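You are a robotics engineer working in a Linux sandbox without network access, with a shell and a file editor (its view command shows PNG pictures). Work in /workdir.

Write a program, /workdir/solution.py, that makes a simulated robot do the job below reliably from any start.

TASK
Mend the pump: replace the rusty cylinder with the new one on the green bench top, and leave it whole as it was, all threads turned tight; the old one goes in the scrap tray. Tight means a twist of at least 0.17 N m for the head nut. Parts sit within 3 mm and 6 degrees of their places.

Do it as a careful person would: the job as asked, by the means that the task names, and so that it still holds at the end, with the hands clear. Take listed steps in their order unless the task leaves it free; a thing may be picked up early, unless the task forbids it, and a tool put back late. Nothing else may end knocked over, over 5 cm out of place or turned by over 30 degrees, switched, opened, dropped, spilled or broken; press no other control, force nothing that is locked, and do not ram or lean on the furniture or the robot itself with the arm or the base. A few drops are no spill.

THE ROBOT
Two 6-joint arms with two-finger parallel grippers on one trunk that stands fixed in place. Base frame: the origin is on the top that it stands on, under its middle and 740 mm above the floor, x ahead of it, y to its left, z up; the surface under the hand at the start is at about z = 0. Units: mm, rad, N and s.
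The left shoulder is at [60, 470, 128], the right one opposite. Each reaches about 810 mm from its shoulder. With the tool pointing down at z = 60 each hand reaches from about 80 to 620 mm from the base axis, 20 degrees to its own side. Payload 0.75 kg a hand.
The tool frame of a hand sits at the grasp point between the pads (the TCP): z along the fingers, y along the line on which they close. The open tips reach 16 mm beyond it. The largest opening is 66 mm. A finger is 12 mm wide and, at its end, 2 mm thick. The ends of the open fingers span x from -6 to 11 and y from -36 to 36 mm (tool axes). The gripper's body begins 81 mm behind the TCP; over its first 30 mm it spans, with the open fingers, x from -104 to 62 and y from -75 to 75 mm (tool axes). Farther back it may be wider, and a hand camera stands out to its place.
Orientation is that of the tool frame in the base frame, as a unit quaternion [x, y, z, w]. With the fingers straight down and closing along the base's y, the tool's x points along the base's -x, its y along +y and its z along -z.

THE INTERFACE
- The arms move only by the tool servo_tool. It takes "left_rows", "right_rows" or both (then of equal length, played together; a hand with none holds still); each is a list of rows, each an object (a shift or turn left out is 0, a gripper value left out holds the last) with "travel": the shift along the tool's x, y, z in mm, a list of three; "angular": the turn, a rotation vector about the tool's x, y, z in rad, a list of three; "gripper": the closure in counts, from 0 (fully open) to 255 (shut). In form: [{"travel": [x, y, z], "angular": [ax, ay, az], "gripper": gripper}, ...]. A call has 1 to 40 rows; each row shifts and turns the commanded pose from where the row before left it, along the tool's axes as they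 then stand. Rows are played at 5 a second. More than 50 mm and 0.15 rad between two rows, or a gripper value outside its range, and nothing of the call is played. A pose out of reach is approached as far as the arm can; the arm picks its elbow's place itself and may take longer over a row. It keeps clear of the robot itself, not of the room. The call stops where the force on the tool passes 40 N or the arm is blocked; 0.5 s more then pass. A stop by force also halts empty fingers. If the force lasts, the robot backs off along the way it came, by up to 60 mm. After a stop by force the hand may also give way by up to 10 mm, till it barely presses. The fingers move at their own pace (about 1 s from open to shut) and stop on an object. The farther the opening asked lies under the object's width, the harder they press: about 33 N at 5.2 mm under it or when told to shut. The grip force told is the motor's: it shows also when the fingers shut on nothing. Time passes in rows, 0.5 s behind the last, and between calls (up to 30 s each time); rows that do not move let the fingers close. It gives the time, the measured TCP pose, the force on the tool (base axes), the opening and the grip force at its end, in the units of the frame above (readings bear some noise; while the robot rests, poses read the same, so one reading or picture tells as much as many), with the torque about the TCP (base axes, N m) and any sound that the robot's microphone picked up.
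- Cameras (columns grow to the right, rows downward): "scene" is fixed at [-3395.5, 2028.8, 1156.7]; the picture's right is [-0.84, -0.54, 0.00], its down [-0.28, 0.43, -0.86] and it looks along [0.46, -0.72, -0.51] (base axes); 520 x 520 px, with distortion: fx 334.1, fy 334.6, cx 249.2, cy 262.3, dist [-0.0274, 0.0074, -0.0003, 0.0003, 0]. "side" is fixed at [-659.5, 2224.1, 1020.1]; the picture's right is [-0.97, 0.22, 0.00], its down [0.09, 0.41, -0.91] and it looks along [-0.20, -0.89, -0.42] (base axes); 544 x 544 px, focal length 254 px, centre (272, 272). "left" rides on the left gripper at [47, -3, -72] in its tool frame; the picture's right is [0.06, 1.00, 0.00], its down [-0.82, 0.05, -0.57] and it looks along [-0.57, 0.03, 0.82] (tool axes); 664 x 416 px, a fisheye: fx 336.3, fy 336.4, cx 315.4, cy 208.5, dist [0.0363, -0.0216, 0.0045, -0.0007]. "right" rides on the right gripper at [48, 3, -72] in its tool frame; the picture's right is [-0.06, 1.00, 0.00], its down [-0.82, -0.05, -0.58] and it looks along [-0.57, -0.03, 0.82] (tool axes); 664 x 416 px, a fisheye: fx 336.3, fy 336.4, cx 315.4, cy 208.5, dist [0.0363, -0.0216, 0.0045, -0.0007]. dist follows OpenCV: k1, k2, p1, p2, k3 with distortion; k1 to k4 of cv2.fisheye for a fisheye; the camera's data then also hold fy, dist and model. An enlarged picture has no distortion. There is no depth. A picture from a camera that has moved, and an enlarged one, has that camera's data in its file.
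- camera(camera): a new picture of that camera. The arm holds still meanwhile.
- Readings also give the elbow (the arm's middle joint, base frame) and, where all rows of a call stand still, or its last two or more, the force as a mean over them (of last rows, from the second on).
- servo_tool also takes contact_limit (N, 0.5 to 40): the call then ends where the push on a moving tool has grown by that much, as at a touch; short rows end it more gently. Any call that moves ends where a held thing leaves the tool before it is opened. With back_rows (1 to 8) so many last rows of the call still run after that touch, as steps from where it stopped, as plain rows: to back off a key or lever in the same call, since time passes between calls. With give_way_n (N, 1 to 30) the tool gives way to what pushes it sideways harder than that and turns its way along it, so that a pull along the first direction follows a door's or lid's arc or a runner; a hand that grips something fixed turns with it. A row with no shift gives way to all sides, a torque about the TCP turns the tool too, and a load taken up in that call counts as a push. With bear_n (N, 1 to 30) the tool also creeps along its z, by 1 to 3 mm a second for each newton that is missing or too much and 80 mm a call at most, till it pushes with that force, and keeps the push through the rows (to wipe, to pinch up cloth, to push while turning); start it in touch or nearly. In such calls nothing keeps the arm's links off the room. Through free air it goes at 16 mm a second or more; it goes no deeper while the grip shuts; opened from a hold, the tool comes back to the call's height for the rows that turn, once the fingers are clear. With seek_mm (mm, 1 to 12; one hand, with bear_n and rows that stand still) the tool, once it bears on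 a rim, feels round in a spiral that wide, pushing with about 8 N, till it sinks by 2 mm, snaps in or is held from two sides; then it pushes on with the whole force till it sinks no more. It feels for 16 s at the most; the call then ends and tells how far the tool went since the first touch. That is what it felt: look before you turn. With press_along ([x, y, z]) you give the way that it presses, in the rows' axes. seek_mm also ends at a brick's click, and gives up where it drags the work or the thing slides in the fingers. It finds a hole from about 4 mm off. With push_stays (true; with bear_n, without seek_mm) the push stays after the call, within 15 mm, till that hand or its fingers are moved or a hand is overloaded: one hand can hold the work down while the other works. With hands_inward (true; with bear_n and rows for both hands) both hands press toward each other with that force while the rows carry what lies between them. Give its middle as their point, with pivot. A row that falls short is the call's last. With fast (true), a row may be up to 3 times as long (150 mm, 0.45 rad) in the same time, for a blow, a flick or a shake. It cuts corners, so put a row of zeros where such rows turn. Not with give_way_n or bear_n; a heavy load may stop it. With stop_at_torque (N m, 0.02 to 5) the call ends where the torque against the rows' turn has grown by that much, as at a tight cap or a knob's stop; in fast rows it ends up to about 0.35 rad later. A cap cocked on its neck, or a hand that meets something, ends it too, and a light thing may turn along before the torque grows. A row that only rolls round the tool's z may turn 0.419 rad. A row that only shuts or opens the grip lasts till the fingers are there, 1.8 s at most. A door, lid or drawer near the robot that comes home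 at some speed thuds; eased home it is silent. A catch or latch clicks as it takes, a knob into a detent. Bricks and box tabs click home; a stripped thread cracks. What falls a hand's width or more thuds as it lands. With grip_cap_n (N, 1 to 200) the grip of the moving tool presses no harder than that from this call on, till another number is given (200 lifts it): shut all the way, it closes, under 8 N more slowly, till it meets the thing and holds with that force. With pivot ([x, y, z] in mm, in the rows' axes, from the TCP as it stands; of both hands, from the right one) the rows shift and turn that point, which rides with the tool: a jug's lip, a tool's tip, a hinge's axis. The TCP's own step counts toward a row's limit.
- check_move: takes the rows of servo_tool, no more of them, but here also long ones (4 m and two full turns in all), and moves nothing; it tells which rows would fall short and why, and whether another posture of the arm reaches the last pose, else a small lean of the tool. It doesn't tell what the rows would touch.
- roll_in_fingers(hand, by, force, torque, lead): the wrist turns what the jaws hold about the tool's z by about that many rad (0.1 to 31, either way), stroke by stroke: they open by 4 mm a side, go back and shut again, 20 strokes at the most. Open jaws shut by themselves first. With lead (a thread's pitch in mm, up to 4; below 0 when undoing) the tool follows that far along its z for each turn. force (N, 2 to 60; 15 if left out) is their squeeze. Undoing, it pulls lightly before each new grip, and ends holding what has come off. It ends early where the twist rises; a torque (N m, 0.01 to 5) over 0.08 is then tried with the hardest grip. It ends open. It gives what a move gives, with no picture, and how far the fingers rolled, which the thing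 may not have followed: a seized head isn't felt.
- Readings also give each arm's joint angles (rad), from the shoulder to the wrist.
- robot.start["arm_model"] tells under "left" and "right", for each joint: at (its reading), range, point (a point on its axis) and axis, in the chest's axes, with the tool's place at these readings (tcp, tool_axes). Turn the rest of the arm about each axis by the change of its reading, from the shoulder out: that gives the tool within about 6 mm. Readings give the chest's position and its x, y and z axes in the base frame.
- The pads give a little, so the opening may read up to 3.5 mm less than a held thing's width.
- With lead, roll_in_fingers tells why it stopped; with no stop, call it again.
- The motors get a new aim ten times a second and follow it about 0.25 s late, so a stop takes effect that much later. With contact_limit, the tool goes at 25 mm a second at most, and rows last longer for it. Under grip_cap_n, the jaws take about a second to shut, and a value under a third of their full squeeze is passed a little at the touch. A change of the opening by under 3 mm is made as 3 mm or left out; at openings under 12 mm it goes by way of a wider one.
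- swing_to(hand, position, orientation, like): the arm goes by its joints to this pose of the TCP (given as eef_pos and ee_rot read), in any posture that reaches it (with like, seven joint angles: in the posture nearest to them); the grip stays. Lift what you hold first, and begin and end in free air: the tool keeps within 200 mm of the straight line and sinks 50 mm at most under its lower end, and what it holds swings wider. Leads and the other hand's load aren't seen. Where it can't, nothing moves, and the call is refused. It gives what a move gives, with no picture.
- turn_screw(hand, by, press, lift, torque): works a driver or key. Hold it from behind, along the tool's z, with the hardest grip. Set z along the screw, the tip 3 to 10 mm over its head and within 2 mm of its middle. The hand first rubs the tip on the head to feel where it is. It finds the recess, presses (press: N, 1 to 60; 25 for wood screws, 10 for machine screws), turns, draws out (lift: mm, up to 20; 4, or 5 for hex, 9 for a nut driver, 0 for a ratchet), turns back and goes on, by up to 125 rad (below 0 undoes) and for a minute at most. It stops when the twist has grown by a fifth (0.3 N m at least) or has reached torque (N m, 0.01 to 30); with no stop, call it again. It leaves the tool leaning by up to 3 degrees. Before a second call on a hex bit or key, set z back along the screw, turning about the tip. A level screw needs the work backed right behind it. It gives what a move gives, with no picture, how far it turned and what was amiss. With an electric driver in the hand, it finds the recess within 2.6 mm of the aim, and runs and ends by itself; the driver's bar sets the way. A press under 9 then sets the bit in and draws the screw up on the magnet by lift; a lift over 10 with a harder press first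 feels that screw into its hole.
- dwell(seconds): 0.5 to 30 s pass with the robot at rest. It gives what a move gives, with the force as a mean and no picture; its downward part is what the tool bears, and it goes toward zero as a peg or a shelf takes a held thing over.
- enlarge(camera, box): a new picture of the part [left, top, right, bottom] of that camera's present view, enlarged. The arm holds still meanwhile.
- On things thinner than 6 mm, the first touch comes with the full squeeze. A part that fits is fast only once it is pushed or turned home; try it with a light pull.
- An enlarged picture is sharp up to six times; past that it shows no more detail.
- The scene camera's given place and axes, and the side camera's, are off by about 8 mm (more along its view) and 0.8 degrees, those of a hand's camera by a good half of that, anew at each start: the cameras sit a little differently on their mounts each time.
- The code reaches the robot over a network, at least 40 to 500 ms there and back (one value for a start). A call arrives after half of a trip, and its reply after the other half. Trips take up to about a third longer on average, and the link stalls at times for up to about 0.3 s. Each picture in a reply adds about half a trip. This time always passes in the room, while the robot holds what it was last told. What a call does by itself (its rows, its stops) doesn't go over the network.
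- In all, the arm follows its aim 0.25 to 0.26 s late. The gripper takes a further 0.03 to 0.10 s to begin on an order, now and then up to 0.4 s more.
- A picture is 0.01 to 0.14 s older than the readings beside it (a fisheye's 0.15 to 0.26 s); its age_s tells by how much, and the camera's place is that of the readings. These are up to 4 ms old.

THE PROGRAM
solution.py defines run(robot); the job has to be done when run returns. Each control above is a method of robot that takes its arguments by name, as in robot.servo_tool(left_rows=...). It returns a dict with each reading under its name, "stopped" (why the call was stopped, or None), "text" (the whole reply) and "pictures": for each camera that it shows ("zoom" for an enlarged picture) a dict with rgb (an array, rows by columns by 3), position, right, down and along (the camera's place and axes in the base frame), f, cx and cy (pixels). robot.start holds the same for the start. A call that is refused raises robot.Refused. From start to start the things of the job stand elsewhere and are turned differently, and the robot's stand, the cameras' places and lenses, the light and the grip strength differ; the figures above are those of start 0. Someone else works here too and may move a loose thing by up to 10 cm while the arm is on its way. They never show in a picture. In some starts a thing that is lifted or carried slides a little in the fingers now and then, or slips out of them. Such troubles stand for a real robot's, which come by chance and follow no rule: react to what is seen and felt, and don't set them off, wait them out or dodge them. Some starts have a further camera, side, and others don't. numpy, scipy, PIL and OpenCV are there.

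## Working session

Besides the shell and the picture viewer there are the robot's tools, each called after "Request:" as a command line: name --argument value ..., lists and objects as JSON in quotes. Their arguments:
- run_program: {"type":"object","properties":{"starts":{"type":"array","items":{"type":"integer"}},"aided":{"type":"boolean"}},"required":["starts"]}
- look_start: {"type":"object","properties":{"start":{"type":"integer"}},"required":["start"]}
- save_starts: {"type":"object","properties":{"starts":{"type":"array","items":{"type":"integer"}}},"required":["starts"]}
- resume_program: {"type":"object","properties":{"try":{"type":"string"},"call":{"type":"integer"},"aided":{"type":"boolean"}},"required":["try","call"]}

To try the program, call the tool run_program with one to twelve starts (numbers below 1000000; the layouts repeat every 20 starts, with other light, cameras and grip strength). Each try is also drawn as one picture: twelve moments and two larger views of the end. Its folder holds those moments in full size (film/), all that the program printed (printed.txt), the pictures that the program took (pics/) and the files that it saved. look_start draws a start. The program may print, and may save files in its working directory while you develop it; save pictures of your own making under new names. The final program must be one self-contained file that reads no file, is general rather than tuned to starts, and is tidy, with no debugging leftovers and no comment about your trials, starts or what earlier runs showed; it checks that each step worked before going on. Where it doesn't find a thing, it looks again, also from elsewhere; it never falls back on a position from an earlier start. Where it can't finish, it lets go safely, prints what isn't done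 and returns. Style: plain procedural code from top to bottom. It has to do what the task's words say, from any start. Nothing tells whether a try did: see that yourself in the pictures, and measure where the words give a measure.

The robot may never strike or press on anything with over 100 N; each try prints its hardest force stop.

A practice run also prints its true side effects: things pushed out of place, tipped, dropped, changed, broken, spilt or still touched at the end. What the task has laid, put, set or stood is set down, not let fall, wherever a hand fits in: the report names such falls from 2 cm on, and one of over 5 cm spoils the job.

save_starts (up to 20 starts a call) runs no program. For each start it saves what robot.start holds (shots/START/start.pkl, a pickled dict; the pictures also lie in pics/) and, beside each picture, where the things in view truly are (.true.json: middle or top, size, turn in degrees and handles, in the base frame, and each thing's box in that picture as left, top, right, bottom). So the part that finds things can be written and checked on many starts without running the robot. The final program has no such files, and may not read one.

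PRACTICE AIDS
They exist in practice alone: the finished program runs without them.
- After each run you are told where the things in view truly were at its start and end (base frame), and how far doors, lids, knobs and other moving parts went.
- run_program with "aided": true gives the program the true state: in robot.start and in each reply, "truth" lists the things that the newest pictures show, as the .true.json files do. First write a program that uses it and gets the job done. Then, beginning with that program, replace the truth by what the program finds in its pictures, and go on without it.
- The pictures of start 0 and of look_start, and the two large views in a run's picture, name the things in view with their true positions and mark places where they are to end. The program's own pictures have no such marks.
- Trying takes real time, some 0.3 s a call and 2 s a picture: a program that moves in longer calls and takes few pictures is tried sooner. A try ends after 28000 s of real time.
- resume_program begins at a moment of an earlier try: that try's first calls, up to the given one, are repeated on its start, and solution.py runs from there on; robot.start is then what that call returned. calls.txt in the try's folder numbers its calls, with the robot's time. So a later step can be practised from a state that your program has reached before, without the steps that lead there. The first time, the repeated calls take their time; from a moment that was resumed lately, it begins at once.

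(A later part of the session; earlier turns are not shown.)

```bash
cd /workdir && cat src/f_survey.py src/f_tfind.py
```

```text
# ---------------------------------------------------------------- the bench

CELL = 5
CELLS = np.stack(np.meshgrid(span(380, CELL) + 60, span(680, CELL), 0, indexing="ij"), -1)[:, :, 0]
HAND_BODY = np.array([(0, -45, -100, 36), (0, 45, -100, 36), (45, 0, -82, 20), (-78, 0, -110, 32), (-40, 0, -125, 32),
                      (0, 0, -150, 42), (0, 0, -205, 45)])


def colours(picture, points):
    """The colours at which points show; black where they do not."""
    pixels = project(picture, carry(inv(picture["eye"]), points))
    seen = in_view(picture, pixels)
    column, row = np.moveaxis(np.rint(pixels * seen[..., None]).astype(int), -1, 0)
    seen = seen & (picture["open"][row, column] > 0)
    return cv2.medianBlur(picture["rgb"], 5)[row, column] * seen[..., None].astype(float)


def greenness(picture):
    """How much greener than red each cell of the bench shows."""
    red, green, blue = np.moveaxis(colours(picture, CELLS), -1, 0)
    return green / (red + 1) * (green > 1.03 * blue) * (green > 30)


def map_bench(arm, pictures, things=()):
    """Note the cells that show bare or lie under things, and for each cell the distance to whatever else there is."""
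    bench, greens = arm["bench"], np.array([greenness(picture) for picture in pictures])
    if "green" not in arm:
        arm["green"] = np.percentile(greens[greens > 0], 85)
    bench["bare"] |= (greens > 0.88 * arm["green"]).any(0)
    for shape in things:
        bench["bare"] |= gap_to(shape, CELLS + (0, 0, 2)) < 22
    whole = cv2.morphologyEx(bench["bare"].astype(np.uint8), cv2.MORPH_CLOSE, np.ones((7, 7)))
    rear = np.argmax(whole.sum(1) * CELL > 250)
    whole[:rear + 2] = np.abs(CELLS[0, :, 1] - from_base(arm, np.eye(4))[1, 3]) > 90
    bench["free"] = cv2.distanceTransform(np.pad(whole, 1), cv2.DIST_L2, 5)[1:-1, 1:-1] * CELL
    bench["places"] = CELLS[rear + 10::3, ::3].reshape(-1, 3)


def room_at(arm, points, *but):
    """How far points are from all things; what is unknown counts as tall."""
    free = arm["bench"]["free"]
    cells = np.rint((points[..., :2] - CELLS[0, 0, :2]) / CELL).astype(int).clip(0, np.subtract(free.shape, 1))
    gaps = [gap_to(shape, points) for shape in present(arm["scene"], *but)]
    return np.min([free[cells[..., 0], cells[..., 1]], *gaps], 0)


def hand_balls(opening):
    """The hand as balls in the tool's axes: middles and radii."""
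    tip = np.array([(x, y, TIP, 0) for x in (-1.2, 3.7, 8.7) for y in (0, 2.5)])
    root = np.array([(x, y, -45, 0) for x in (-24, 0, 22) for y in (6, 30)])
    finger = np.vstack([*np.linspace(tip, root, 7), (0, 24, -62, 26)]) + (0, opening / 2, 0, 0)
    return np.vstack([finger, finger * (1, -1, 1, 1), HAND_BODY])


def headroom(balls, poses):
    """How far above the bench balls that ride with the tool are at each of its poses."""
    return (carry(poses, balls[:, :3])[..., 2] - 1.15 * balls[:, 3]).min(-1)


def room_for(arm, balls, poses, *but):
    """How much room balls that ride with the tool have at each of its poses."""
    return (room_at(arm, carry(np.array(poses), balls[:, :3]), *but) - balls[:, 3]).min(1)


def rustiness(scene, pictures, side):
    """How much redder than green the wall of a head's cylinder shows."""
    wall = post(0, side * HEAD_Y, 27.8, range(CYLINDER_Z + 6, PLATE_Z - 8, 4))
    seen = np.vstack([colours(picture, wall[~hidden(wall, picture["eye"][:3, 3], present(scene))])
                      for picture in pictures])
    seen = seen[seen.any(1)]
    return np.median((seen[:, 0] - seen[:, 1]) / seen.sum(1))


# ---------------------------------------------------------------- getting about

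def from_base(arm, pose):
    return nudge(arm["calibration"][:6]) @ pose


def outwards(arm, places):
    """The level way from the shoulder to places."""
    return (places - carry(from_base(arm, np.eye(4)), arm["points"][0])) * (1, 1, 0)


def from_shoulder(arm, places):
    return norm(outwards(arm, places), axis=-1)


def heading(arm, pose):
    """The yaw of a pose, counted without a jump through all that the wrist can turn to."""
    return (yaw_of(pose) + arm["side"] + np.pi) % (2 * np.pi) - np.pi - arm["side"]


def between(arm, start, end):
    """Evenly spaced poses from one pose to another, turning the way that the wrist can."""
    yaws = heading(arm, start), heading(arm, end)
    first, last = (stepped(pose, np.eye(6)[5] * -yaw) for pose, yaw in zip((start, end), yaws))
    step = gap(first, last)
    count = int(max(norm(step[:3]) / 30, norm(step[3:]) / 0.12, abs(yaws[1] - yaws[0]) / 0.12)) + 1
    return [stepped(stepped(first, step * share), np.eye(6)[5] * np.interp(share, (0, 1), yaws))
            for share in np.linspace(0, 1, count + 1)]


def balls_with(shape, grip, opening):
    """The hand with a part in it."""
    return np.vstack([hand_balls(opening), np.pad(carry(grip, shape["corners"]), ((0, 0), (0, 1)))])


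def balls_of(arm):
    return balls_with(arm["load"], arm["grip"], arm["opening"]) if arm["load"] else hand_balls(66)


def raised(arm, pose, height):
    """A pose lifted to a height; far out the tool gets so high only if it leans."""
    if height <= pose[2, 3]:
        return pose
    pose = shifted(pose, z=height - pose[2, 3])
    axis = np.cross(outwards(arm, pose[:3, 3]), (0, 0, 1))
    for lean in (0, 0.15, 0.3, 0.45):
        leaned = stepped(pose, np.r_[0, 0, 0, lean * axis / norm(axis)])
        if joints_for(arm, shifted(leaned, z=15), arm["zero"]) is not None:
            return leaned
    return pose


def route(arm, start, end, balls, *but):
    """Poses that lead up, across and down again, no higher than things are in the way."""
    if norm(end[:2, 3] - start[:2, 3]) < 20 and norm(gap(start, end)[3:]) < 0.2:
        return [end]
    for height in range(110, 300, 15):
        across = between(arm, raised(arm, start, height), raised(arm, end, height))
        if room_for(arm, balls, across, *but).min() > 17:
            break
    return [*across, end]


def reachable(arm, poses):
    """Whether the hand gets through the poses, with its forearm off the things and clear of the robot itself."""
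    path = joint_path(arm, poses, 45)
    if path is None:
        return False
    elbow, _, wrist = carry(from_base(arm, np.eye(4)), chain(arm, path[-1])[2][2:5])
    if min(gap_to(shape, np.linspace(elbow, wrist, 8)).min() for shape in present(arm["scene"])) < 45:
        return False
    rows = rows_through(arm, path[::-(len(path) // 12 + 1)][::-1], most=(1e3, 9))
    return "fall short" not in arm["robot"].check_move(**{arm["name"] + "_rows": rows})["text"]


def travel(arm, pose, pace=35, opening=None):
    move(arm, *route(arm, tool_pose(arm), pose, balls_of(arm)), pace=pace, opening=opening)


def stand_by(arm):
    """Take the hand up and out to its own side; where no straight way leads there, go by the joints."""
    pose = from_base(arm, hand_at((230, arm["side"] * 340, 320), -arm["side"] * 0.6))
    if norm(gap(tool_pose(arm), pose)[:3]) > 25:
        way = route(arm, tool_pose(arm), pose, balls_of(arm))
        path = joint_path(arm, way, 45)
        if path is None:
            path = joint_path(arm, way[:1], 30) or [arm["joints"]]
            path += list(np.linspace(path[-1], joints_for(arm, pose, arm["zero"]), 30))
        follow(arm, path)


def survey(arm):
    """Learn where the camera sits on the hand and the hand against the pump, and picture this side of the bench."""
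    side = arm["side"]
    mounted = find_mount(arm, arm["robot"].start["pictures"][arm["name"]])
    for x, y, yaw in ((150, 190, 1.57), (170, 130, 1.2), (220, 200, 1.57), (130, 90, 0)):
        move(arm, hand_at((x, side * y, 325), -side * yaw), pace=45)
        picture = snapshot(arm)
        mounted = mounted or find_mount(arm, picture)
        place_eye(arm, picture)
        if mounted and find_pump(arm, picture):
            break
    else:
        raise Trouble(f"the {arm['name']} hand does not find the pump")
    pictures = []
    for x, y, z, yaw in ((0, 170, 290, 1.57), (-10, 130, 290, 0.8), (-25, 110, 300, 0)):
        move(arm, hand_at((x, side * y, z), -side * yaw), pace=45)
        pictures.append(look(arm, wide=True))
    for x, y, yaw in ((60, 250, 0), (220, 200, 0), (230, 340, 0.6)):
        move(arm, from_base(arm, hand_at((x, side * y, 320), -side * yaw)), pace=45)
        pictures.append(look(arm))
    return pictures


def look_around(arms, point, distances, count):
    """Pictures of a point from sides that lie as far apart as the hands' reach allows."""
    pictures = []
    for arm in sorted(arms, key=lambda arm: from_shoulder(arm, point)):
        poses = np.vstack([pose_of(point) @ ROUND[::2] @ hand_at((0, 0, 0), 0, lean)
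                           @ pose_of(-carry(arm["mount"], np.array([0, -0.22, 1]) * distance))
                           for distance in distances for lean in (-0.15, 0.1, 0.4, 0.7)])
        eyes = (poses @ arm["mount"])[:, :3, 3]
        blind = room_at(arm, np.linspace(point, eyes, 24)[2:]).min(0) <= 0
        worth = (room_for(arm, balls_of(arm), poses) > 20) * (1 - 0.7 * blind) * np.repeat([1, 0.7], len(poses) // 2)
        apart = 400 - 0.1 * norm(poses[:, :3, 3] - tool_pose(arm)[:3, 3], axis=1)
        while len(pictures) < count and (apart * worth > 20).any():
            index = (apart * worth).argmax()
            worth[index] = 0
            if joints_for(arm, poses[index], arm["zero"]) is not None:
                stand_by(arm["other"])
                if reachable(arm, route(arm, tool_pose(arm), poses[index], balls_of(arm))):
                    travel(arm, poses[index], 45, None if arm["load"] else 66)
                    pictures.append(look(arm))
                    map_bench(arm, pictures[-1:])
                    apart = np.minimum(apart, norm(eyes - eyes[index], axis=1))
    return pictures


# ---------------------------------------------------------------- finding things

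DICE = np.random.default_rng(0)
DIRECTIONS = Rotation.create_group("I").apply([[0.3, 0.1, 0.95]] * 60)


def outline_table(shape):
    """Points on a thing's outline as it shows from each direction, in an order that spreads the first few as well."""
    shape, table = {**shape, "pose": pose_of((0, 0, -shape["middle"])), "tumbled": True}, []
    for eye in 300 * DIRECTIONS:
        edges = outline(shape, eye)
        edges = edges[~hidden(edges[:, :3], eye, [shape])]
        table.append(edges[(np.arange(60) * 0.618 % 1 * len(edges)).astype(int)])
    return np.array(table, np.float32)


def edge_maps(picture, reach, warm):
    """For each of eight directions, how clearly such an edge lies within reach of a pixel, over what is usual there."""
    if ("maps", reach, warm) not in picture:
        doubled, maps = edge_directions(picture, 0.3), []
        red, green, blue = np.moveaxis(cv2.blur(picture["rgb"], (3, 3)).astype(float), -1, 0)
        if warm:
            doubled = doubled * cv2.dilate(1.0 * (blue < 0.5 * red - 8) * (red > 0.9 * green), np.ones((7, 7)))[..., None]
        clear = norm(doubled, axis=2) + 1e-6
        for angle in np.arange(8) * np.pi / 4:
            match = clear * ((doubled @ (np.cos(angle), np.sin(angle))) / clear).clip(0) ** 3
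            match = cv2.GaussianBlur(cv2.dilate(match, np.ones((reach, reach))), (0, 0), 0.4 * reach)
            maps.append((match - cv2.blur(match, (31, 31))) * picture["open"])
        picture["maps", reach, warm] = np.array(maps, np.float32)
    return picture["maps", reach, warm]


def evidence(pictures, shape, poses, count, reach):
    """How well the pictures bear out each of many poses of a thing's middle."""
    total = []
    for part in np.array_split(poses, 1 + len(poses) * count // 100000):
        total.append(np.zeros(len(part)))
        for picture in pictures:
            view = (inv(picture["eye"]) @ part).astype(np.float32)
            towards = np.einsum("nji,nj->ni", view[:, :3, :3], -view[:, :3, 3])
            edges = shape["table"][(towards @ DIRECTIONS.T).argmax(1), :count]
            pixels, along = edge_pixels(picture, carry(view, edges[..., :3]), edges[..., 3:] @ view[:, :3, :3].mT)
            seen = in_view(picture, pixels)
            column, row = np.moveaxis(np.rint(pixels * seen[..., None]).astype(int), -1, 0)
            direction = np.rint(np.arctan2(along[..., 1], along[..., 0]) * 8 / np.pi).astype(int) % 8
            total[-1] += (edge_maps(picture, reach, "warm" in shape)[direction, row, column] * seen).mean(1)
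    return np.concatenate(total)


def jolted(poses, shift, turn):
    """Poses moved at random, each about its own origin."""
    new = poses.copy()
    new[:, :3, :3] = Rotation.from_rotvec(DICE.normal(0, 1, (len(poses), 3)) * turn).as_matrix() @ poses[:, :3, :3]
    new[:, :3, 3] += DICE.normal(0, 1, (len(poses), 3)) * shift
    return new


def ledges(shape):
    """Points on the upper sides of a thing."""
    corners = carry(shape["pose"], shape["corners"])
    points = grid(*map(np.arange, corners.min(0), corners.max(0) + 1, (CELL, CELL, 3)), 0, 0, 0)[:, :3]
    return points[(gap_to(shape, points) < 1) & (gap_to(shape, points + (0, 0, 3)) >= 1)]


def resting_poses(scene, shape, point, spread):
    """Random poses of a thing's middle in which it lies near a point, on the bench or on the known things."""
    count = int(20000 + 1200 * spread)
    feet = np.vstack([CELLS.reshape(-1, 3), *map(ledges, present(scene, shape))])
    odds = (1 + (norm((feet - point)[:, :2], axis=1) / spread) ** 2) ** -3
    feet = DICE.choice(feet, count, p=odds / odds.sum())
    poses = np.array([pose_of(turn=(roll, 0, 0)) for roll in (0, 0, np.pi / 2, np.pi)])[DICE.integers(4, size=count)]
    poses = jolted(jolted(poses, 0, DICE.choice([0, 0.25], (count, 1))), (2, 2, 0), (0, 0, 9))
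    corners = shape["corners"][ConvexHull(shape["corners"]).vertices] - (0, 0, shape["middle"])
    depth = -(poses[:, 2, :3] @ corners.T).min(1) * np.where(feet[:, 2] > 30, DICE.uniform(0.1, 1.2, count), 1)
    poses[:, :3, 3] += feet + np.outer(depth, (0, 0, 1))
    return poses


def poses_about(shape, pose, shift, turn):
    """Random poses of a thing's middle round a pose of the thing."""
    return jolted(np.tile(pose @ pose_of((0, 0, shape["middle"])), (2000, 1, 1)), shift, turn)


def vacant(scene, shape, middles):
    """Whether a thing's middle can be at these places, for all that is known of the other things."""
    others = present(scene, shape)
    inside = np.any([gap_to(other, middles) < 0 for other in others], 0)
    inside &= norm(middles - middle_of(shape, shape["seat"]), axis=1) > 8
    return ~np.any([inside, *(norm(middles - middle_of(other), axis=1) < 15
                              for other in others if other["kind"] == shape["kind"])], 0)


def distinct(poses, merits, count, apart):
    """The best poses, no two of them alike."""
    marks = np.c_[poses[:, :3, 3], apart * 1.5 * poses[:, :3, 2]]
    merits, chosen = merits.copy(), []
    while len(chosen) < count and merits.max() > -np.inf:
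        chosen.append(merits.argmax())
        merits[norm(marks - marks[chosen[-1]], axis=1) < apart] = -np.inf
    return poses[chosen]


def pick_out(pictures, scene, shape, poses):
    """Refine the likeliest of many poses of a lost thing's middle; gives the fits, the best first."""
    size, poses = np.ptp(shape["corners"], axis=0).max(), poses[vacant(scene, shape, poses[:, :3, 3])]
    shape = {**shape, "table": outline_table(shape), "tumbled": True}
    poses = poses[np.argsort(-evidence(pictures, shape, poses, 12, 7))[:len(poses) // 15]]
    poses = distinct(poses, evidence(pictures, shape, poses, 40, 7), 150, 6 + size / 12)
    for reach, keep in ((5, 40), (3, 8)):
        for shift in np.array([0.7, 0.5, 0.5, 0.3, 0.3, 0.2]) * reach:
            tries = np.vstack([poses, jolted(np.tile(poses, (30, 1, 1)), shift, 2.5 * shift / size)])
            merits = evidence(pictures, shape, tries, 60, reach).reshape(-1, len(poses))
            poses = tries[merits.argmax(0) * len(poses) + np.arange(len(poses))]
        poses = distinct(poses, merits.max(0), keep, 6 + size / 8)
    fits = []
    for pose in poses:
        shape["pose"] = pose @ pose_of((0, 0, -shape["middle"]))
        found = fit(pictures, [shape], present(scene), pose, [3, 3, 3, *[8 / size] * 3])
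        found.update(pose=found["motion"] @ shape["pose"], merit=found["count"] * (found["share"] - 0.4))
        found["part"] = found["count"] / len(outline(shape, pictures[0]["eye"][:3, 3])) / len(pictures)
        if vacant(scene, shape, middle_of(shape, found["pose"])[None]) and lowest(shape, found["pose"]) > -9:
            fits.append(found)
    return sorted(fits, key=lambda found: -found["merit"])


def look_closely(arms, shape, pose, pictures):
    """Check from near by whether a lost thing lies about at a pose, and note how it lies."""
    scene, middle = arms[0]["scene"], middle_of(shape, pose)
    near = look_around(arms, middle, (230, 300), 3)
    poses = np.vstack([resting_poses(scene, shape, middle, 8), poses_about(shape, pose, 3, 0.08)])
    for found in pick_out(near if len(near) > 1 else near + pictures, scene, shape, poses)[:1]:
        say("closely", shape["kind"], len(near), f"{found['share']:.2f} {found['part']:.2f}", middle_of(shape, found["pose"]).round(), round(np.degrees(tilt_of(found["pose"]))))  # DEV
        truth(LAST[0], shape)  # DEV
        if found["share"] > 0.55 and found["part"] > 0.22:
            shape.update(pose=found["pose"], state="loose")
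            come_to_rest(shape, 0.11)
            trace("found", DEV["arm"], (near or pictures)[-1], "", [shape])  # DEV
    return shape["state"] == "loose"


def hunt(arms, shape, point):
    """Search the bench and the pump round a point for a lost thing; gives whether it is found."""
    scene, tried = arms[0]["scene"], []
    pictures = look_around(arms, point * (1, 1, 0.3), (400, 320), 4)
    poses = np.vstack([resting_poses(scene, shape, point, 220), poses_about(shape, shape["seat"], (3, 3, 20), 0.1),
                       poses_about(shape, shifted(shape["pose"], z=-30), (15, 15, 30), 0.15)])
    for guess in pick_out(pictures, scene, shape, poses) if pictures else []:
        middle = middle_of(shape, guess["pose"])
        say("  guess", shape["kind"], len(pictures), f"{guess['share']:.2f} {guess['part']:.2f}", middle.round(), round(np.degrees(tilt_of(guess["pose"]))))  # DEV
        if len(tried) < 3 and guess["share"] > 0.5 and all(norm(middle - other) > 25 for other in tried):
            tried.append(middle)
            if look_closely(arms, shape, guess["pose"], pictures):
                return True
    return False


def hunt_everywhere(arms, shape):
    """Search all parts of the bench for a lost thing, the nearest first."""
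    points = carry(from_base(arms[0], np.eye(4)), block((0, 290), (-270, 0, 270), [0]))
    for point in sorted(points, key=lambda point: norm(point - middle_of(shape))):
        if hunt(arms, shape, point):
            return
    raise Trouble(f"the {shape['kind']} is not found")


def see_standing(scene, pictures, shape):
    """Search pictures of the whole bench for a thing that stands upright on it; gives whether it is found."""
    places = np.repeat(CELLS[np.abs(CELLS[..., 1]) < 520], 8 if len(shape["twins"]) < len(ROUND) else 1, 0)
    poses = np.tile(pose_of((0, 0, shape["middle"])), (len(places), 1, 1))
    poses[:, :3, 3] += places
    for found in pick_out(pictures, scene, shape, jolted(poses, 0, (0, 0, 9))):
        say("  standing", shape["kind"], f"{found['share']:.2f} {found['count']}", middle_of(shape, found["pose"]).round(), round(np.degrees(tilt_of(found["pose"]))))  # DEV
        shape["pose"] = found["pose"]
        come_to_rest(shape, 0.2)
        if agrees(found) and not shape["tumbled"] and abs(lowest(shape)) < 15:
            shape.update(state="loose", pose=shifted(shape["pose"], z=-lowest(shape)))
            return True
    return False
```

```bash
cd /workdir && cat src/g_handle.py
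```

```text
# ---------------------------------------------------------------- handling parts

PAD_X = 3.5


def pinch(shape, lean=0):
    """The tool's usual pose on a part, in the part's axes; a nut lies on the axis of the wrist."""
    return hand_at((0, 0, shape["pinch"]), 0, lean) @ pose_of((0 if shape["kind"] == "nut" else -PAD_X, 0, -TIP))


def ajar(width):
    return min(width + 14, 66)


def backed(tool, distance):
    return tool @ pose_of((0, 0, -distance))


def with_load(arm, pose):
    return pose @ inv(arm["grip"])


def unsettle(arm):
    arm["aim doubt"] = np.maximum(arm["aim doubt"], 0.008)


def approach(arm, shape, hold):
    """The way from where the hand is to a hold on a part."""
    tool = shape["pose"] @ hold
    return [*route(arm, tool_pose(arm), backed(tool, 80), hand_balls(66)), tool]


def close_in(arm, shape, hold, width):
    """Bring the open fingers round a part, looking on the way whether it is still there."""
    stand_by(arm["other"])
    for distance, pace in ((80, 35), (28, 14)):
        travel(arm, backed(shape["pose"] @ hold, distance), pace, ajar(width))
        look(arm) if shape["state"] == "fixed" else confirm(arm, shape)
    target = shape["pose"] @ hold
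    move(arm, backed(target, 24), backed(target, 4), pace=8)
    settle(arm, backed(target, 4))
    move(arm, target, pace=3, free=target[2, 3] > 50)
    say("close in", shape["kind"], mm(gap(target, tool_pose(arm))))  # DEV


def grab(arm, shape, width):
    """Shut the fingers on a part, and see that they stop at its width."""
    set_fingers(arm, 0)
    say("grab", shape["kind"], arm["opening"])  # DEV
    if abs(arm["opening"] - width) > (1.3 if shape["kind"] == "gasket" else 2.8):
        set_fingers(arm, ajar(width))
        lose(shape)
        raise Setback(f"the {shape['kind']} is not gripped")
    grip = inv(tool_pose(arm)) @ shape["pose"]
    grip[1, 3] -= middle_of(shape, grip)[1]
    arm["load"], arm["grip"], arm["held at"], shape["state"] = shape, grip, arm["opening"], "held"
    unsettle(arm)


def lift_off(arm):
    """Raise the held part straight up until it is clear of the studs or the bench."""
    tool, bottom = tool_pose(arm), lowest(arm["load"], tool_pose(arm) @ arm["grip"])
    move(arm, shifted(tool, z=6), pace=2.5)
    if bottom > CYLINDER_Z - 10:
        move(arm, shifted(tool, z=max(STUD_TOP + 12 - bottom, 12)), pace=6)
    else:
        move(arm, backed(shifted(tool, z=6), 24 + 100 * (1 + tool[2, 2])), pace=6)
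    check_grip(arm)


def pick_up(arm, shape, hold, width=None):
    close_in(arm, shape, hold, width or shape["width"])
    grab(arm, shape, width or shape["width"])
    lift_off(arm)


def press_to(arm, pose, beyond, pace=2.5):
    """Lower the load to a pose and aim a little beyond; gives by how much it stays short."""
    target = with_load(arm, pose)
    move(arm, shifted(target, z=-beyond), pace=pace, free=False)
    say("   press", mm(gap(target, tool_pose(arm))), slack(arm))  # DEV
    return (tool_pose(arm) @ arm["grip"])[2, 3] - pose[2, 3]


def let_go(arm):
    """Stop pressing and open the fingers."""
    move(arm, tool_pose(arm), free=False)
    load, arm["load"] = arm["load"], None
    load["pose"], load["state"] = tool_pose(arm) @ arm["grip"], "loose"
    set_fingers(arm, arm["opening"] + 16)
    unsettle(arm)


def draw_back(arm, distance=70):
    move(arm, backed(tool_pose(arm), 30), backed(tool_pose(arm), distance), pace=12)


def free_places(arm, shape, hold, lying=np.eye(4), user=None):
    """Poses on the bench for a part that is to lie so, the best first: near, with room, and in the user's reach."""
    lying = shifted(lying, *-middle_of(shape, lying)[:2], -lowest(shape, lying))
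    radius = norm(carry(lying, shape["corners"])[:, :2], axis=1).max()
    places = arm["bench"]["places"]
    places = places[(np.abs(from_shoulder(user or arm, places) - 380) < 160) & (from_shoulder(arm, places) < 600)]
    room = room_at(arm, places + (0, 0, 5)) - radius
    places, room = places[room > 22], room[room > 22]
    start = shape["pose"] @ hold
    below = np.min([gap_to(other, np.linspace(start[:3, 3] * (1, 1, 0), places, 6) + (0, 0, 3)).min(0)
                    for other in present(arm["scene"], shape, arm["scene"]["body"])], 0)
    costs = norm((places - start[:3, 3])[:, :2], axis=1) + 0.7 * (radius + 15 - below).clip(0)
    options = []
    for turn in ROUND[::2]:
        poses = np.tile(turn @ lying, (len(places), 1, 1))
        poses[:, :3, 3] += places
        least = np.minimum(room, room_for(arm, hand_balls(66), poses @ hold, shape))
        swing = abs(heading(arm, poses[0] @ hold) - heading(arm, start)) if len(poses) else 0
        options += zip((costs - 8 * least.clip(max=35) + 15 * swing)[least > 12], poses[least > 12])
    return [pose for _, pose in sorted(options, key=lambda option: option[0])]


def deliverable(arm, shape, hold, pose):
    """Whether the hand can carry a part from where it is to a pose."""
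    start, end = backed(shape["pose"] @ hold, 30), pose @ hold
    if joints_for(arm, end, arm["zero"]) is None:
        return False
    way = route(arm, start, shifted(end, z=35), balls_with(shape, inv(hold), 66), shape)
    return reachable(arm, [*route(arm, tool_pose(arm), start, hand_balls(66)), *way, end, backed(end, 70), end])


def first_deliverable(arm, shape, hold, poses):
    return next((pose for pose in poses[:100] + poses[100::15] if deliverable(arm, shape, hold, pose)), None)


def set_down(arm, pose):
    """Lower the held part from above a pose until it rests there, and leave it."""
    load = arm["load"]
    check_grip(arm)
    move(arm, with_load(arm, shifted(pose, z=7)), pace=6)
    for depth in (2, 5, 8, 12):
        if press_to(arm, pose, depth) + depth > 1.5:
            break
    let_go(arm)
    draw_back(arm)
    if load["tumbled"]:
        come_to_rest(load, 0.3)
    confirm(arm, load)


def bring_over(arm, pose, height=35):
    travel(arm, with_load(arm, shifted(pose, z=height)), pace=25)


def put_on(arm, seat, entry, beyond=3, watch=None):
    """Lower the held part onto its seat; its origin is at the height entry when it meets what guides it."""
    load, above = arm["load"], shifted(seat, z=entry - seat[2, 3])
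    for _ in range(4):
        for height in (20, 5):
            move(arm, with_load(arm, shifted(above, z=height)), pace=6)
            check_grip(arm, watch and watch())
        settle(arm, with_load(arm, shifted(above, z=4)), 0.4)
        say("  above", mm(gap(with_load(arm, shifted(above, z=4)), tool_pose(arm))))  # DEV
        press_to(arm, shifted(above, z=-4), 1, pace=1.5)
        check_grip(arm, watch and watch())
        if load["pose"][2, 3] < entry - 1.5 and tilt_of(load["pose"]) < 0.04:
            for push in (beyond, beyond + 5):
                if press_to(arm, seat, push, pace=3) < 2.5:
                    return
        move(arm, shifted(tool_pose(arm), z=max(entry + 8 - (tool_pose(arm) @ arm["grip"])[2, 3], 5)), pace=5)
    raise Setback(f"the {load['kind']} does not go on")


def leave_seated(arm):
    """Let go of a part on its seat, and look that it stays there."""
    load = arm["load"]
    let_go(arm)
    draw_back(arm)
    load["pose"] = upright(load["seat"][:3, 3], yaw_of(load["pose"]))
    confirm(arm, load)
    truth(LAST[0], load)  # DEV
    if not seated(load):
        raise Setback(f"the {load['kind']} does not sit right")


def face(arm, shape, lean=0):
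    """Of an upright part's like poses take one in which the hand gets at it; gives whether there is one."""
    poses, hold, balls = shape["pose"] @ shape["twins"], pinch(shape, lean), hand_balls(ajar(shape["width"]))
    rooms = np.min([room_for(arm, balls, backed(poses @ hold, distance), shape) for distance in (0, 25, 50)], 0)
    for index in np.argsort(-shape["twins"][:, 0, 0] - rooms.clip(max=12)):
        if not shape["tumbled"] and rooms[index] > 2:
            if reachable(arm, approach(arm, {**shape, "pose": poses[index]}, hold)):
                shape["pose"] = poses[index]
                return True
    return False


# ---------------------------------------------------------------- parts that lie badly

LEANS = span(np.pi, np.pi / 24)[1:]


def holds_on(arm, shape):
    """The holds on a part that leave the hand room, in its axes: tool poses, widths, and what speaks against each."""
    spins = shape["twins"]
    if shape["kind"] == "pipe":
        spins = np.array([pose_of(turn=(spin, 0, 0)) @ turn for spin in LEANS[::2] for turn in TWOFOLD])
    lines = [(spin, shape["width"], 0) for spin in spins]
    if "thickness" in shape:
        lines += [(pose_of(turn=(side * np.pi / 2, 0, 0)), shape["thickness"], 10) for side in (-1, 1)]
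    steps = grid(span(shape["corners"][:, 0].max() // 40 * 30, 30), 0, (-1, 2, 5, 8, 12), 0, LEANS, 0)
    ways = np.array([hand_at((x, 0, 0), 0, lean) @ pose_of((-PAD_X, 0, depth - TIP)) for x, _, depth, _, lean, _ in steps])
    alone, found = {**shape, "pose": np.eye(4)}, []
    for turn, width, dislike in lines:
        holds, balls = shifted(turn @ ways, z=shape["middle"]), hand_balls(ajar(width))
        tools = shape["pose"] @ holds
        good = (tools[:, 2, 2] < -0.45) & (np.abs(tools[:, 2, 1]) < 0.72) & (headroom(balls, tools) > -1)
        good[good] = gap_to(alone, carry(holds[good], hand_balls(width + 5)[:, :3])).min(1, initial=9) > 0
        if good.any():
            tools = tools[good]
            room = np.min([room_for(arm, balls, backed(tools, distance), shape) for distance in (0, 25, 50)], 0)
            costs = dislike + 0.2 * np.abs(steps[good, 0]) - 0.8 * steps[good, 2] - room.clip(max=12)
            costs += 15 * np.abs(tools[:, 2, 1]) + 20 * (1 + tools[:, 2, 2])
            found += [(hold, width, cost) for hold, cost in zip(holds[good][room > 1], costs[room > 1])]
    return found


def set_right(arms, shape, up, places):
    """Take a part however it lies and set it down, with its axis up as near to plumb as a hand can turn it.

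    The function places gives the poses to choose from for an arm, a hold and a way to lie. Gives whether it was done.
    """
    found = holds_on(arms[0], shape)
    if not found:
        return False
    for arm in arms:
        stand_by(arm)
    holds, widths, costs = map(np.array, zip(*found))
    tools = np.array([pose_of(turn=(roll, 0, 0)) @ hand_at((0, 0, 0), 0, lean)
                      for roll in (0, -0.75, 0.75) for lean in LEANS[(LEANS > -0.8) & (LEANS < 1.6)]])
    lying = tools @ inv(holds)[:, None]
    plumb = lying[..., 2, :3] @ up
    either = "reversible" in shape or not up[2]
    room = np.array([headroom(hand_balls(ajar(width)), tools) for width in widths]) - np.array([lowest(shape, row) for row in lying])
    costs = costs[:, None] + 70 * np.arccos((np.abs(plumb) if either else plumb).clip(-1, 1))
    costs += 40 * np.abs(tools[:, 2, 1]) + 20 * (1 + tools[:, 2, 2]) - room.clip(max=4) + DICE.uniform(0, 3, room.shape)
    gets_at, failed = {}, np.zeros((2, len(tools)))
    for hold, tool in zip(*np.unravel_index(np.argsort(np.where(room > -0.5, costs, np.inf), None), room.shape)):
        for index, arm in enumerate(arms):
            if room[hold, tool] <= -0.5 or failed[index, tool] >= 2 or failed.sum() > 30 or arm["load"]:
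                continue
            if (index, hold) not in gets_at:
                gets_at[index, hold] = (joints_for(arm, shape["pose"] @ holds[hold], arm["zero"]) is not None
                                        and reachable(arm, approach(arm, shape, holds[hold])))
            if gets_at[index, hold]:
                place = first_deliverable(arm, shape, holds[hold], places(arm, holds[hold], lying[hold, tool]))
                failed[index, tool] += 1
                if place is not None:
                    say("set right", shape["kind"], arm["name"], "width", widths[hold], "pick", np.degrees(tilt_of(shape["pose"] @ holds[hold])).round() - 180, "set", np.degrees(tilt_of(tools[tool])).round() - 180, "tilt", np.degrees(tilt_of(shape["pose"])).round(), "to", np.degrees(tilt_of(place)).round(), place[:3, 3].round(), "fails", failed.sum() - 1)  # DEV
                    pick_up(arm, shape, holds[hold], widths[hold])
                    if shape["tumbled"] and place[2, 3] < CYLINDER_Z:
                        place = place @ holds[hold] @ arm["grip"]
                        place = shifted(place, z=-lowest(shape, place))
                    bring_over(arm, place)
                    set_down(arm, place)
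                    stand_by(arm)
                    return True
    return False


def rearrange(user, shape):
    """Let either hand bring a part to a free place on the bench, and as near to upright as it can, for the user."""
    up = np.eye(3)[1 if shape["kind"] == "pipe" else 2]
    if not set_right((user, user["other"]), shape, up, lambda arm, hold, lying: free_places(arm, shape, hold, lying, user)):
        raise Trouble(f"the {shape['kind']} lies where no hand gets at it")


def uncover(arm, shape):
    """Put aside what has fallen on a part."""
    for other in present(arm["scene"], shape):
        points = outline({**other, "tumbled": True}, np.array([0, 0, 1e4]))[:, :3]
        under = min(gap_to(shape, points - (0, 0, depth)).min() for depth in (0, 2, 4)) < -1
        if under and "width" in other and other["state"] == "loose" and middle_of(other)[2] > middle_of(shape)[2] + 2:
            rearrange(arm, other)


def make_ready(arm, shape, lean=0):
    """See that a hand can take a part by its usual hold."""
    for _ in range(4):
        if shape["state"] == "fixed" or shape.get("screwed"):
            return
        uncover(arm, shape)
        if face(arm, shape, lean):
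            return
        rearrange(arm, shape)
    raise Setback(f"the {shape['kind']} does not come to lie right")
```

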